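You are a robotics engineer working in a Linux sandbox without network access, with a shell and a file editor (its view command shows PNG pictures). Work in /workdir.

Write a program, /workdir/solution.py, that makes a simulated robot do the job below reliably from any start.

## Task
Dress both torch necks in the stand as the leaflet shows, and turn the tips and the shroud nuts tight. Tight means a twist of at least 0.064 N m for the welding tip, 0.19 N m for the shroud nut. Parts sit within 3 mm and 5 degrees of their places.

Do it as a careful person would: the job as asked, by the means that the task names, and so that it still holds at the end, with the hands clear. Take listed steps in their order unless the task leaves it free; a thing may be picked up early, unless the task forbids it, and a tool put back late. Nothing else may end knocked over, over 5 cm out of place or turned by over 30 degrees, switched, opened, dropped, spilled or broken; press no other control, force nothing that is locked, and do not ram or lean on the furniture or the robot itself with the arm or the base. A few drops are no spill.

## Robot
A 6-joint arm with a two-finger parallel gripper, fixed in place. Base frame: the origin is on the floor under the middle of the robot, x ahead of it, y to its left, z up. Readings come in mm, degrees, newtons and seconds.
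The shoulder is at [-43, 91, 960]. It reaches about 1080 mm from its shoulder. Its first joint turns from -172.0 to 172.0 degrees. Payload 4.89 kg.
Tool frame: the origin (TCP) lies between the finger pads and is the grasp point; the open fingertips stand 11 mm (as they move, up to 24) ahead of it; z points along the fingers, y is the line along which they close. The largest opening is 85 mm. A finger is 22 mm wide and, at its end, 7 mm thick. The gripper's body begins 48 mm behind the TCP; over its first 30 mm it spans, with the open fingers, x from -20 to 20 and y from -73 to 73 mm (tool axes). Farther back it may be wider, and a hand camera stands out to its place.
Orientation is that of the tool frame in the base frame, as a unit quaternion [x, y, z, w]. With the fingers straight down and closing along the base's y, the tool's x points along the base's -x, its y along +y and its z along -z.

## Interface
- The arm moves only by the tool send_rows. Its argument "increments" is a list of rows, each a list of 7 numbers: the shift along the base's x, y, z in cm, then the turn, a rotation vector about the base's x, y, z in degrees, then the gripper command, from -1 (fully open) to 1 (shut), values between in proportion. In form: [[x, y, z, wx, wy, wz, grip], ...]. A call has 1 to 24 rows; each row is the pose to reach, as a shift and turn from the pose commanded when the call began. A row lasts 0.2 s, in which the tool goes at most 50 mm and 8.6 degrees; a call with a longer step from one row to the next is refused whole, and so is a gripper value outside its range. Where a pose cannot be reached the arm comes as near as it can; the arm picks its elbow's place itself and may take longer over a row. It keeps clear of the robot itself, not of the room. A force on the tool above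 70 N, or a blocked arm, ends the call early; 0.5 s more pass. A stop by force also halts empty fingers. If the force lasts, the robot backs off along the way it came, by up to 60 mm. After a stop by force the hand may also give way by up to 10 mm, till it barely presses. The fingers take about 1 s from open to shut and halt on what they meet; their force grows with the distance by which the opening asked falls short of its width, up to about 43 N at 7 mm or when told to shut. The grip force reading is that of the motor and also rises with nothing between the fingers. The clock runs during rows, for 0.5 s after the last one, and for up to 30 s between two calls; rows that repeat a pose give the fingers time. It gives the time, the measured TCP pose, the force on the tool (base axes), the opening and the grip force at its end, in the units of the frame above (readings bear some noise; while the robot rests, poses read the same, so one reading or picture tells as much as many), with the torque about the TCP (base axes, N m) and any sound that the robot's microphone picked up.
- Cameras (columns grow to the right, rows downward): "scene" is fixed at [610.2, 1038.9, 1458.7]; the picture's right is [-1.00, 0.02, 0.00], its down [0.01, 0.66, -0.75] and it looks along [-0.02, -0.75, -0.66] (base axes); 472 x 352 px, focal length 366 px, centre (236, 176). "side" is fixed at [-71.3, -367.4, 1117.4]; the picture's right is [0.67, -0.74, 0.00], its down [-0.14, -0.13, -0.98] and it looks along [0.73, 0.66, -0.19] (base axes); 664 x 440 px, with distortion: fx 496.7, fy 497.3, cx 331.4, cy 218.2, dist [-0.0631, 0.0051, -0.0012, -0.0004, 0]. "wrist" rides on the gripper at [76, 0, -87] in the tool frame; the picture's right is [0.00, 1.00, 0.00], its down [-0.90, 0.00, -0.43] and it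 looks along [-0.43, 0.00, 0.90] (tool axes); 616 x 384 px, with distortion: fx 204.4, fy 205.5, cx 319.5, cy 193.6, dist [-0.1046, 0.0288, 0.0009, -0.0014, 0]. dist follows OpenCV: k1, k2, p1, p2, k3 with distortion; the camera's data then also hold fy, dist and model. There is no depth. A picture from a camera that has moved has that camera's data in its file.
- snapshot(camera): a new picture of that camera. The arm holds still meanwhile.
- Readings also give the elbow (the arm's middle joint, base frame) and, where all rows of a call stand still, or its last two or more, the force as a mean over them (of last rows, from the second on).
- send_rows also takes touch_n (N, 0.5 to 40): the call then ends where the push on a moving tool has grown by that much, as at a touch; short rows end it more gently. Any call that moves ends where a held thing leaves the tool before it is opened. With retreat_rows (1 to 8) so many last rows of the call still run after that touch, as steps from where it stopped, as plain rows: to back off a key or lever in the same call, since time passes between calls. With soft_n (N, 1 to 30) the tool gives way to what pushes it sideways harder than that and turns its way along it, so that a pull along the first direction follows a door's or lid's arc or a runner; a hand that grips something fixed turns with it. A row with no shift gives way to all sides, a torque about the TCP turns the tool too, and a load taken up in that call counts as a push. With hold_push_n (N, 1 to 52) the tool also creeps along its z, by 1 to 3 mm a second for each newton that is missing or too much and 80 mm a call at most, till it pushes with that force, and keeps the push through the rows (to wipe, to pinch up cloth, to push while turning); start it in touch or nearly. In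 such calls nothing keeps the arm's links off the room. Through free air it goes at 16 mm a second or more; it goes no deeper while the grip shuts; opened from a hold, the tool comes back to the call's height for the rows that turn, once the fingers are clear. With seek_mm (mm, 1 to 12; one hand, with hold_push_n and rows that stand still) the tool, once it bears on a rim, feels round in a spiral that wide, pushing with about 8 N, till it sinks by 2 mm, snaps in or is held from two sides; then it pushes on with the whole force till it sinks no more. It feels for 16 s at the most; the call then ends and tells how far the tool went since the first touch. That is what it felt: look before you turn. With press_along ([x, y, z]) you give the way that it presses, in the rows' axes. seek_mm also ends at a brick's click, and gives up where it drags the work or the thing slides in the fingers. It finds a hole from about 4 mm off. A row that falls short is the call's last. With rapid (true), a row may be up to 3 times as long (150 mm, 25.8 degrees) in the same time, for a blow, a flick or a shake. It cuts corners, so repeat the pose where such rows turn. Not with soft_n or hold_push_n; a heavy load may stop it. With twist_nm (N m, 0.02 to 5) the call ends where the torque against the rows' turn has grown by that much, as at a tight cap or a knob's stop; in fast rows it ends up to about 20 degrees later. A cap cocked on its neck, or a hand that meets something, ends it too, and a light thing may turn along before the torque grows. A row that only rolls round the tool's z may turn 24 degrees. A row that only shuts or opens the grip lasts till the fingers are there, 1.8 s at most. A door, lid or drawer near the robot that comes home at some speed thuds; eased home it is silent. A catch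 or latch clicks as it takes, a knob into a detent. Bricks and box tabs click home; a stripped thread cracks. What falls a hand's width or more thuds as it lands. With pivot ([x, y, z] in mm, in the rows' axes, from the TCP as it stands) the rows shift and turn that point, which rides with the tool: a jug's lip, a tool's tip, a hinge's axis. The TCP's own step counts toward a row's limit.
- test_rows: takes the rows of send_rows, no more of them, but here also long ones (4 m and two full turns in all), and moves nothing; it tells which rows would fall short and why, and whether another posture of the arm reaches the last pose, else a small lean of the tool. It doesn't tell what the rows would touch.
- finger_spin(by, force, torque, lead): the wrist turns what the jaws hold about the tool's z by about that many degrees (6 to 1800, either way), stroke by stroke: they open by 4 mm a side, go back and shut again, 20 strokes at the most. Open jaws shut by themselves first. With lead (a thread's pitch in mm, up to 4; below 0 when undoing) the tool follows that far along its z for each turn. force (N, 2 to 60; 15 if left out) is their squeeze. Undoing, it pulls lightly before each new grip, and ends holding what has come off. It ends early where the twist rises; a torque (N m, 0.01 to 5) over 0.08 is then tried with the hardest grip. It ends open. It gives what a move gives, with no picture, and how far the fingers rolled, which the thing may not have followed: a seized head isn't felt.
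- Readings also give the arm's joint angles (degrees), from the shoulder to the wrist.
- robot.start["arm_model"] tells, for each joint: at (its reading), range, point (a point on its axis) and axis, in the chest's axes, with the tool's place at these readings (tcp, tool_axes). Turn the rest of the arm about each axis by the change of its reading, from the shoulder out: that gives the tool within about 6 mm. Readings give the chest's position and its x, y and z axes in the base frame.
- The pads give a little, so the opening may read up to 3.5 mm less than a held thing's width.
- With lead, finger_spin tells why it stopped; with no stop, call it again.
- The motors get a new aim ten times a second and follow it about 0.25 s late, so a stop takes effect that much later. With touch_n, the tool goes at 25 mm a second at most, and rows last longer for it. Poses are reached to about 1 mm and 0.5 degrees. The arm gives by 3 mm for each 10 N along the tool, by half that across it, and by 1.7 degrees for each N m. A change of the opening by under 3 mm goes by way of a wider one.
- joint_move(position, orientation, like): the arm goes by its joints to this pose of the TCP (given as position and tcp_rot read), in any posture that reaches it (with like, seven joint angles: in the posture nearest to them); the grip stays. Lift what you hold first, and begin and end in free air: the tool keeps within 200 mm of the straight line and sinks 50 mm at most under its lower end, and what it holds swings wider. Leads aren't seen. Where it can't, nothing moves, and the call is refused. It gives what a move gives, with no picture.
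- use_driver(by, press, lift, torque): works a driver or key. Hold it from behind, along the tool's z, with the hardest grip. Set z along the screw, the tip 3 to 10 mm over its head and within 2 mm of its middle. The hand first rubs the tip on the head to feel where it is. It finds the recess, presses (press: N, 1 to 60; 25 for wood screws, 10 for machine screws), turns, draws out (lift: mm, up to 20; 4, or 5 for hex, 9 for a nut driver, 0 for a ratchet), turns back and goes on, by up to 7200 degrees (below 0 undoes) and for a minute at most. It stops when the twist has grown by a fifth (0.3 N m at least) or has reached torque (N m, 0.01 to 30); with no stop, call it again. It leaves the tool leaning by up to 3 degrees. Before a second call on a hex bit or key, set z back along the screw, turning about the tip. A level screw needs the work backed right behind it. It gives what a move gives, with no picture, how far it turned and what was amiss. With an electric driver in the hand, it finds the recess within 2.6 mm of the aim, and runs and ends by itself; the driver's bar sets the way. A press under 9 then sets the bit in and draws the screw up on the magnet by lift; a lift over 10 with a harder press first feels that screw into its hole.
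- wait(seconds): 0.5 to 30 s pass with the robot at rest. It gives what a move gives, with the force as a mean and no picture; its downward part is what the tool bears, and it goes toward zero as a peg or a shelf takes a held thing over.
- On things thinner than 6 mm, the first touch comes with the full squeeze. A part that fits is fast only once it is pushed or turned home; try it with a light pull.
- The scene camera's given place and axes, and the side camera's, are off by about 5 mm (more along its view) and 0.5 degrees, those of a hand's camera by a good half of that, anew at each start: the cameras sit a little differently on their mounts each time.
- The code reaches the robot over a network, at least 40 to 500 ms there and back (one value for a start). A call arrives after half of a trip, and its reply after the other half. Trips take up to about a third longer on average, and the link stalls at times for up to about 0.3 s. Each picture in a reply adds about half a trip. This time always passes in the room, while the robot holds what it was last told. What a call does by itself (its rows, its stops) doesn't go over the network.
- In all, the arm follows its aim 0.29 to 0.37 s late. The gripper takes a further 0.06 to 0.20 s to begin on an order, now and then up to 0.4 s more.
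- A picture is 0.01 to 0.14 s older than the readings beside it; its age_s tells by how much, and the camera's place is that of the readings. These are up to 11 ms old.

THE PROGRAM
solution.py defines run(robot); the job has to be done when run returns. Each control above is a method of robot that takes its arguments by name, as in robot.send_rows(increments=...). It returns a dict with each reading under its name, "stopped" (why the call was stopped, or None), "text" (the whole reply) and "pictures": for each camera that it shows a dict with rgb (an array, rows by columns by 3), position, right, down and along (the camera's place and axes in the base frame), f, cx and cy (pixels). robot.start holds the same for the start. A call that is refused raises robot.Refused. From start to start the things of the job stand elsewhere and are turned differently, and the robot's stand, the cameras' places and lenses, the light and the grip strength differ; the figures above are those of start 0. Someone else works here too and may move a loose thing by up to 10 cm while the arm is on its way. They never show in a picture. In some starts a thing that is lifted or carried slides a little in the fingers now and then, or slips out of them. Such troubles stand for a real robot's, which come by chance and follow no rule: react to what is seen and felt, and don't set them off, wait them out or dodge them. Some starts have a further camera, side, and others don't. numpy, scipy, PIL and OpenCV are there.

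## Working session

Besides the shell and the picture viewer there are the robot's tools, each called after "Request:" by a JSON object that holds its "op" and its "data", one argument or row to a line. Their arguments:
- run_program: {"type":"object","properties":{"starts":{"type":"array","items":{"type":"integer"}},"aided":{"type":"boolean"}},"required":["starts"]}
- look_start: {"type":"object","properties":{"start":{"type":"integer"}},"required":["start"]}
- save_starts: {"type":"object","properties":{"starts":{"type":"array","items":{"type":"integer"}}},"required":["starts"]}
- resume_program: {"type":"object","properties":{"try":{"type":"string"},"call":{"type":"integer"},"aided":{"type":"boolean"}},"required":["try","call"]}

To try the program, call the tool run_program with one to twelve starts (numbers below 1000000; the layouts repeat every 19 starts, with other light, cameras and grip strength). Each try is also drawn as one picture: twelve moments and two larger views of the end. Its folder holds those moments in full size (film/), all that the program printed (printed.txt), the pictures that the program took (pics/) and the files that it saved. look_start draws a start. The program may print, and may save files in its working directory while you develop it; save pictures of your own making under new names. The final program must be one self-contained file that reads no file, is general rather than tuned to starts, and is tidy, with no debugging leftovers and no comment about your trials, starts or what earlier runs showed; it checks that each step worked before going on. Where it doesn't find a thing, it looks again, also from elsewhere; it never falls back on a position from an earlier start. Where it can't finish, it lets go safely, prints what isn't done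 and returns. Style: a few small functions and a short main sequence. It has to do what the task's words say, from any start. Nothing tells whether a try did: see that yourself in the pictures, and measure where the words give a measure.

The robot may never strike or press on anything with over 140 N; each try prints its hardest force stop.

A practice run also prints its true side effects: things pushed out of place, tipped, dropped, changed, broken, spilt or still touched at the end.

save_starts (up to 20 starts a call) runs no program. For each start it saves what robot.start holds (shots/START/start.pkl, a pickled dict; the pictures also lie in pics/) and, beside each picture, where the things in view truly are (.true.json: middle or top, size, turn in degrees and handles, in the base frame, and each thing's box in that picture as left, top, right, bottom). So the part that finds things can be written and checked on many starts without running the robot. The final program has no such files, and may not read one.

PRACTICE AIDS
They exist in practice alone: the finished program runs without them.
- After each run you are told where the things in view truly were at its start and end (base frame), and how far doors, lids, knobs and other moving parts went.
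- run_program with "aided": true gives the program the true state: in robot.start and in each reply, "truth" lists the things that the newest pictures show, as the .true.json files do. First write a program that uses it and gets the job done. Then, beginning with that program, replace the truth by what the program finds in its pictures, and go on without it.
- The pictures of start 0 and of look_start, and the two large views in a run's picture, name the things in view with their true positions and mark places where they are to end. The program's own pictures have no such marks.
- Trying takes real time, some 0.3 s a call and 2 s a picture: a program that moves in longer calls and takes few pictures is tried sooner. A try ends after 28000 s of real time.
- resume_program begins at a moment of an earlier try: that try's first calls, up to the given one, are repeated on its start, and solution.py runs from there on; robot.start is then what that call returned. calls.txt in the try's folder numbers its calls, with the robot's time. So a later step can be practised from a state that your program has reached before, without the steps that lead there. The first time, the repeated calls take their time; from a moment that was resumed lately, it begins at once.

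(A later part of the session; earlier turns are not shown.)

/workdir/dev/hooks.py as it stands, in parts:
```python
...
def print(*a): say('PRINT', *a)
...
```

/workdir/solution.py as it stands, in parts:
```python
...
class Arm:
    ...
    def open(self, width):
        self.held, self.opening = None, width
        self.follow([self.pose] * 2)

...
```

View /tmp/a.png

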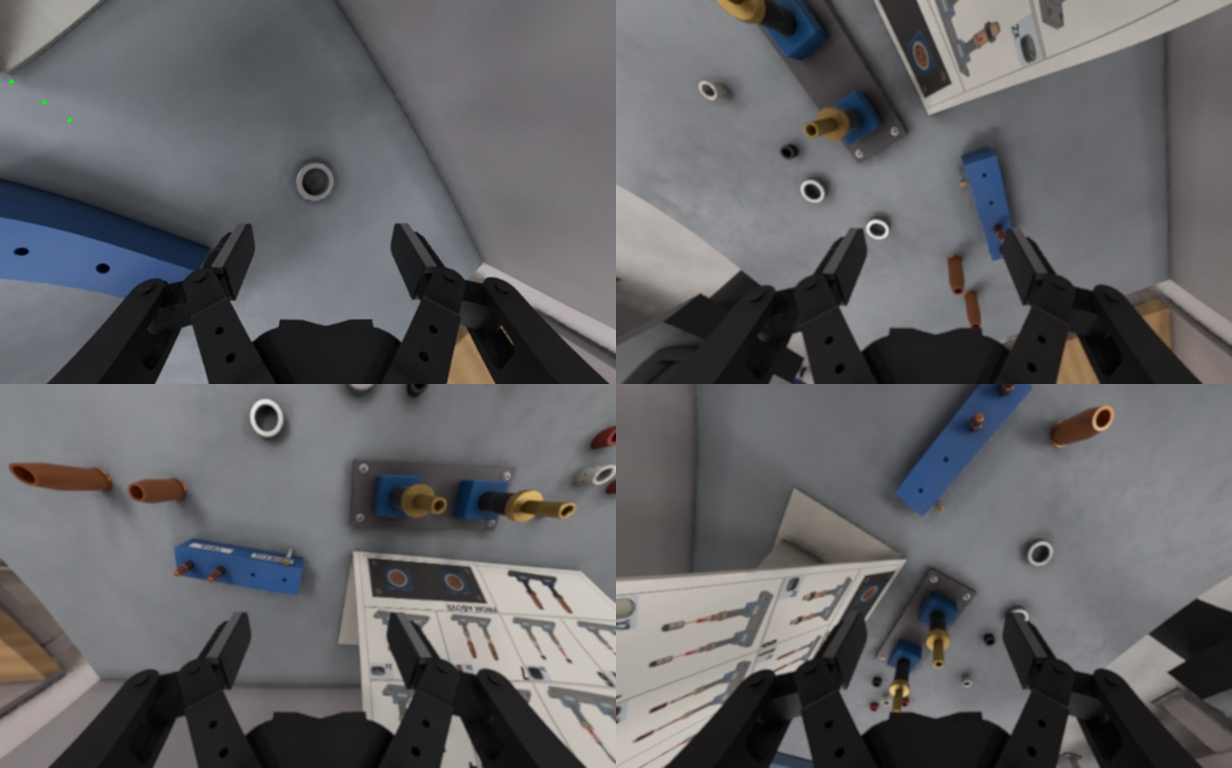

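View /workdir/runs/036_start1215/film.png

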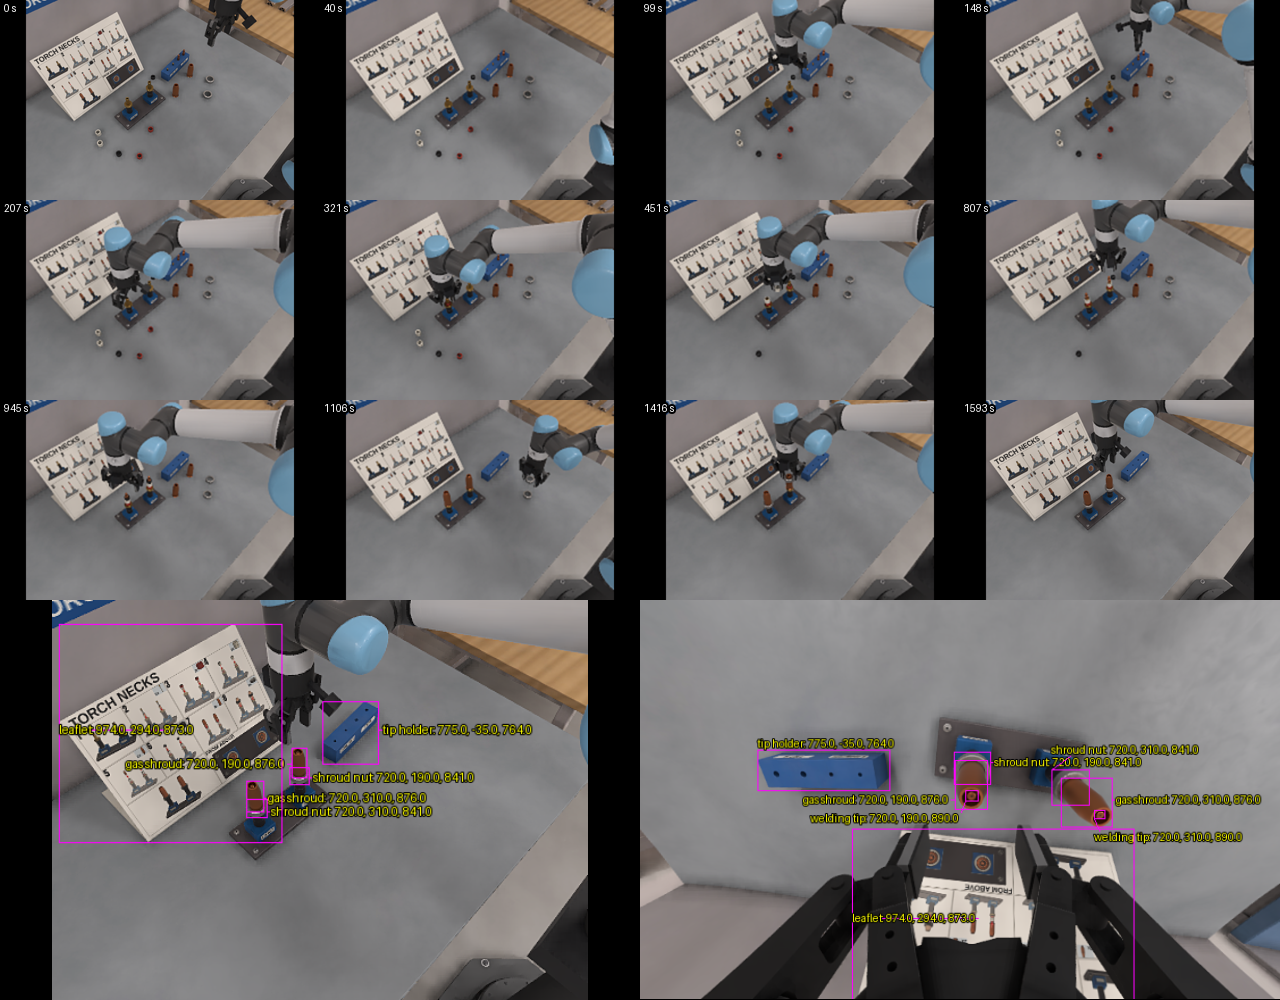

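```bash
cd /workdir && cmp solution.py backup/solution_036.py && echo same && wc -l solution.py && ls runs/036_start1216 runs/036_start1216/pics | head -40 && cat runs/036_start1216/printed.txt && cat runs/036_start1223/printed.txt && cat dev/t44.py
```

```text
same
1310 solution.py
runs/036_start1216:
calls.txt
film
film.png
pics
printed.txt
solution.py

runs/036_start1216/pics:
000_scene.json
000_scene.png
000_side.json
000_side.png
000_wrist.json
000_wrist.png
005_wrist.json
005_wrist.png
009_wrist.json
009_wrist.png
013_wrist.json
013_wrist.png
017_wrist.json
017_wrist.png
021_wrist.json
021_wrist.png
025_wrist.json
025_wrist.png
029_wrist.json
029_wrist.png
036_wrist.json
036_wrist.png
040_wrist.json
040_wrist.png
044_wrist.json
044_wrist.png
048_wrist.json
048_wrist.png
052_wrist.json
052_wrist.png
056_wrist.json
Both necks are dressed, and their tips and nuts are tight.
Both necks are dressed, and their tips and nuts are tight.
from off import *
ims=[]
for s,necks in ((1215,[(720,310),(720,190)]),(1216,[(820,360),(820,240)]),(1223,[(770,410),(770,290)])):
    P=sorted(p for p in glob.glob(f'../runs/036_start{s}/pics/*wrist.png'))
    V=[lv(p) for p in P[:26]]
    for n in necks:
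        top=np.r_[n,876.]
        c=[v for v in V[16:] if unit(v.eye-top)[2]>0.985 and np.linalg.norm(v.eye-top)<160]
        print(s,n,[v.name for v in c]); im=crop(c[0],[],25,6,at=top); cv2.putText(im,str(s),(200,20),0,0.6,(255,255,0),1); ims.append(im)
    v=min(V[8:14],key=lambda v:-unit(v.eye-top)[2]); im=crop(v,[],25,6,at=top); cv2.putText(im,'before',(200,20),0,0.6,(255,255,0),1); ims.append(im)
sheet(ims,3)
```

View /workdir/runs/036_start1216/film.png

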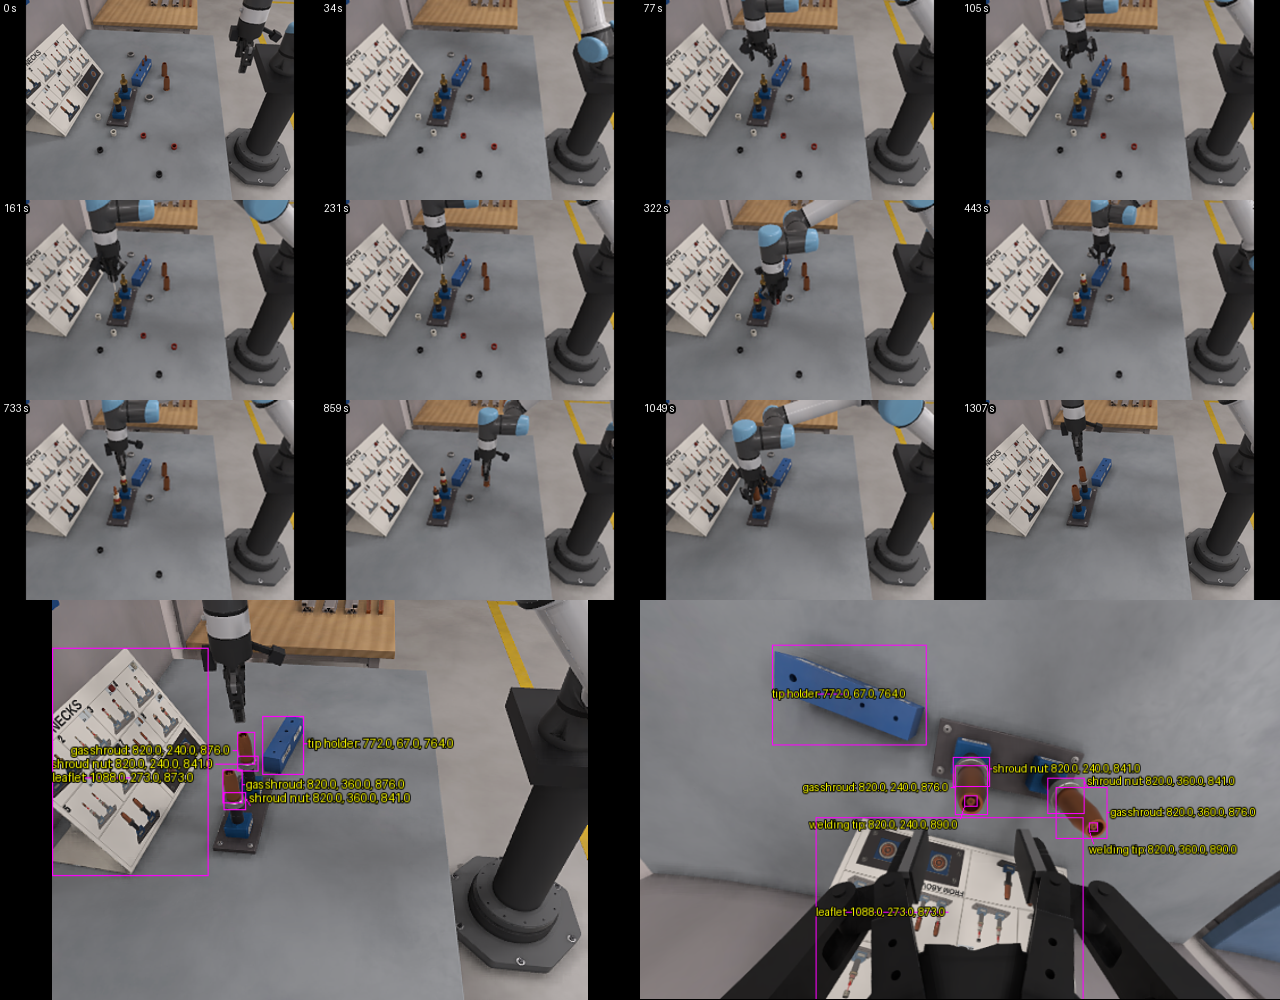

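View /workdir/runs/036_start1223/film.png

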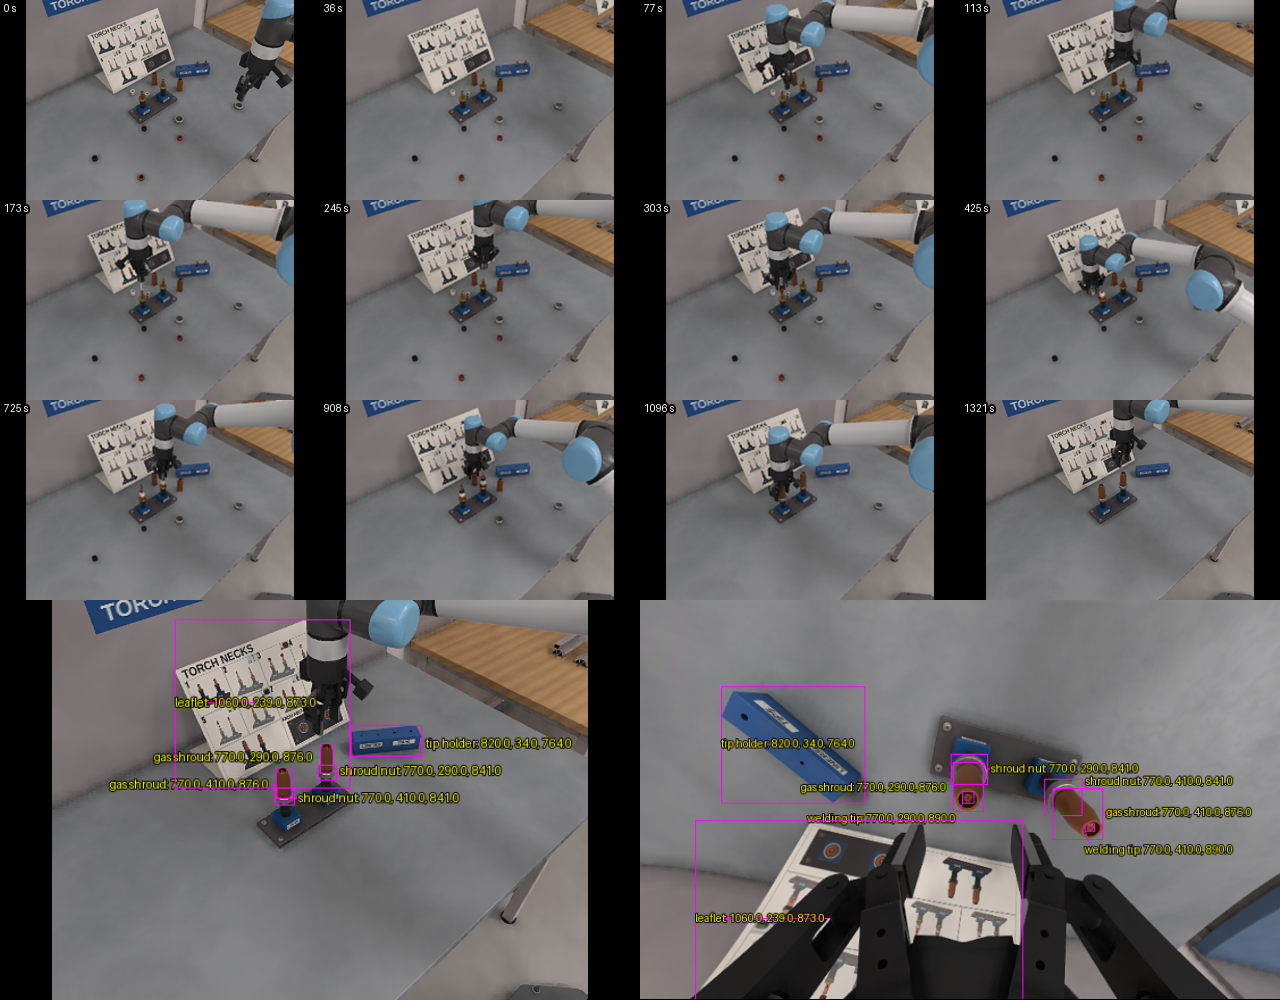

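```bash
cd /workdir && python3 -c "import ast;ast.parse(open('solution.py').read());print('parses')" && grep -nE "^(import|from) " solution.py; echo ---; grep -nEi "truth|open\(|imwrite|imread|pickle|np\.(load|save)|debug|trial|start [0-9]|TODO|earlier run" solution.py; echo ---; grep -n "print(" solution.py; echo ---; tail -45 solution.py; cmp solution.py runs/036_start1216/solution.py && echo "identical to the tried one"
```

```text
parses
7:from collections import namedtuple
9:import cv2
10:import numpy as np
11:from scipy.ndimage import gaussian_filter, maximum_filter
12:from scipy.optimize import least_squares
13:from scipy.spatial import KDTree
14:from scipy.spatial.transform import Rotation as Rot
---
727:                self.open(slipping.kind.width + OPENING)
757:    def open(self, width):
762:        self.open(0)
798:            self.open(opening)
1078:    arm.open(kind.width + OPENING)
1222:        arm.open(kind.width + OPENING)
---
1292:            print(f'Trying again: {trouble}.')
1306:        print('Both necks are dressed, and their tips and nuts are tight.')
1309:        print(f'Giving up: {trouble}. Not fitted: {", ".join(undone)}.')
---
                        reach_down(arm, bench, grip.pick.shifted(UP))
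                        let_go(arm, kind)
                    raise
        if parts:
            make_room(arm, bench, parts[0])
    raise Trouble(f'no {kind.name} is at hand')


def fit_part(arm, bench, kind, neck):
    """Fits one part and checks it. After a mishap it looks about and tries again."""
    mishap = None
    for _ in range(8):
        try:
            if mishap is None:
                fetch(arm, bench, kind, neck)
            elif not is_on_neck(arm, bench, neck, kind):
                look_again(arm, bench, mishap)
                fetch(arm, bench, kind, neck)
            if kind.thread:
                screw(arm, bench, neck, kind)
            elif arm.held:
                let_go(arm, kind)
                if not is_on_neck(arm, bench, neck, kind, from_here=True):
                    raise Trouble(f"the {kind.name} doesn't show on the neck")
            return bench.placed.append(Part(kind, neck.at(kind.seat - (kind.thread.depth if kind.thread else 0))))
        except (Trouble, arm.robot.Refused) as trouble:
            print(f'Trying again: {trouble}.')
            mishap = arm.pose.position
            if arm.held:
                set_down(arm, bench)
    raise Trouble(f'the {kind.name} could not be fitted')


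def run(robot):
    arm, bench = Arm(robot), Bench()
    try:
        survey(arm, bench)
        for kind in STEPS:
            for neck in bench.necks:
                fit_part(arm, bench, kind, neck)
        print('Both necks are dressed, and their tips and nuts are tight.')
    except (Trouble, robot.Refused) as trouble:
        undone = [kind.name for kind in STEPS for _ in range(2)][len(bench.placed):]
        print(f'Giving up: {trouble}. Not fitted: {", ".join(undone)}.')
    arm.rise_to(arm.pose.position[2] + HOVER)
identical to the tried one
```

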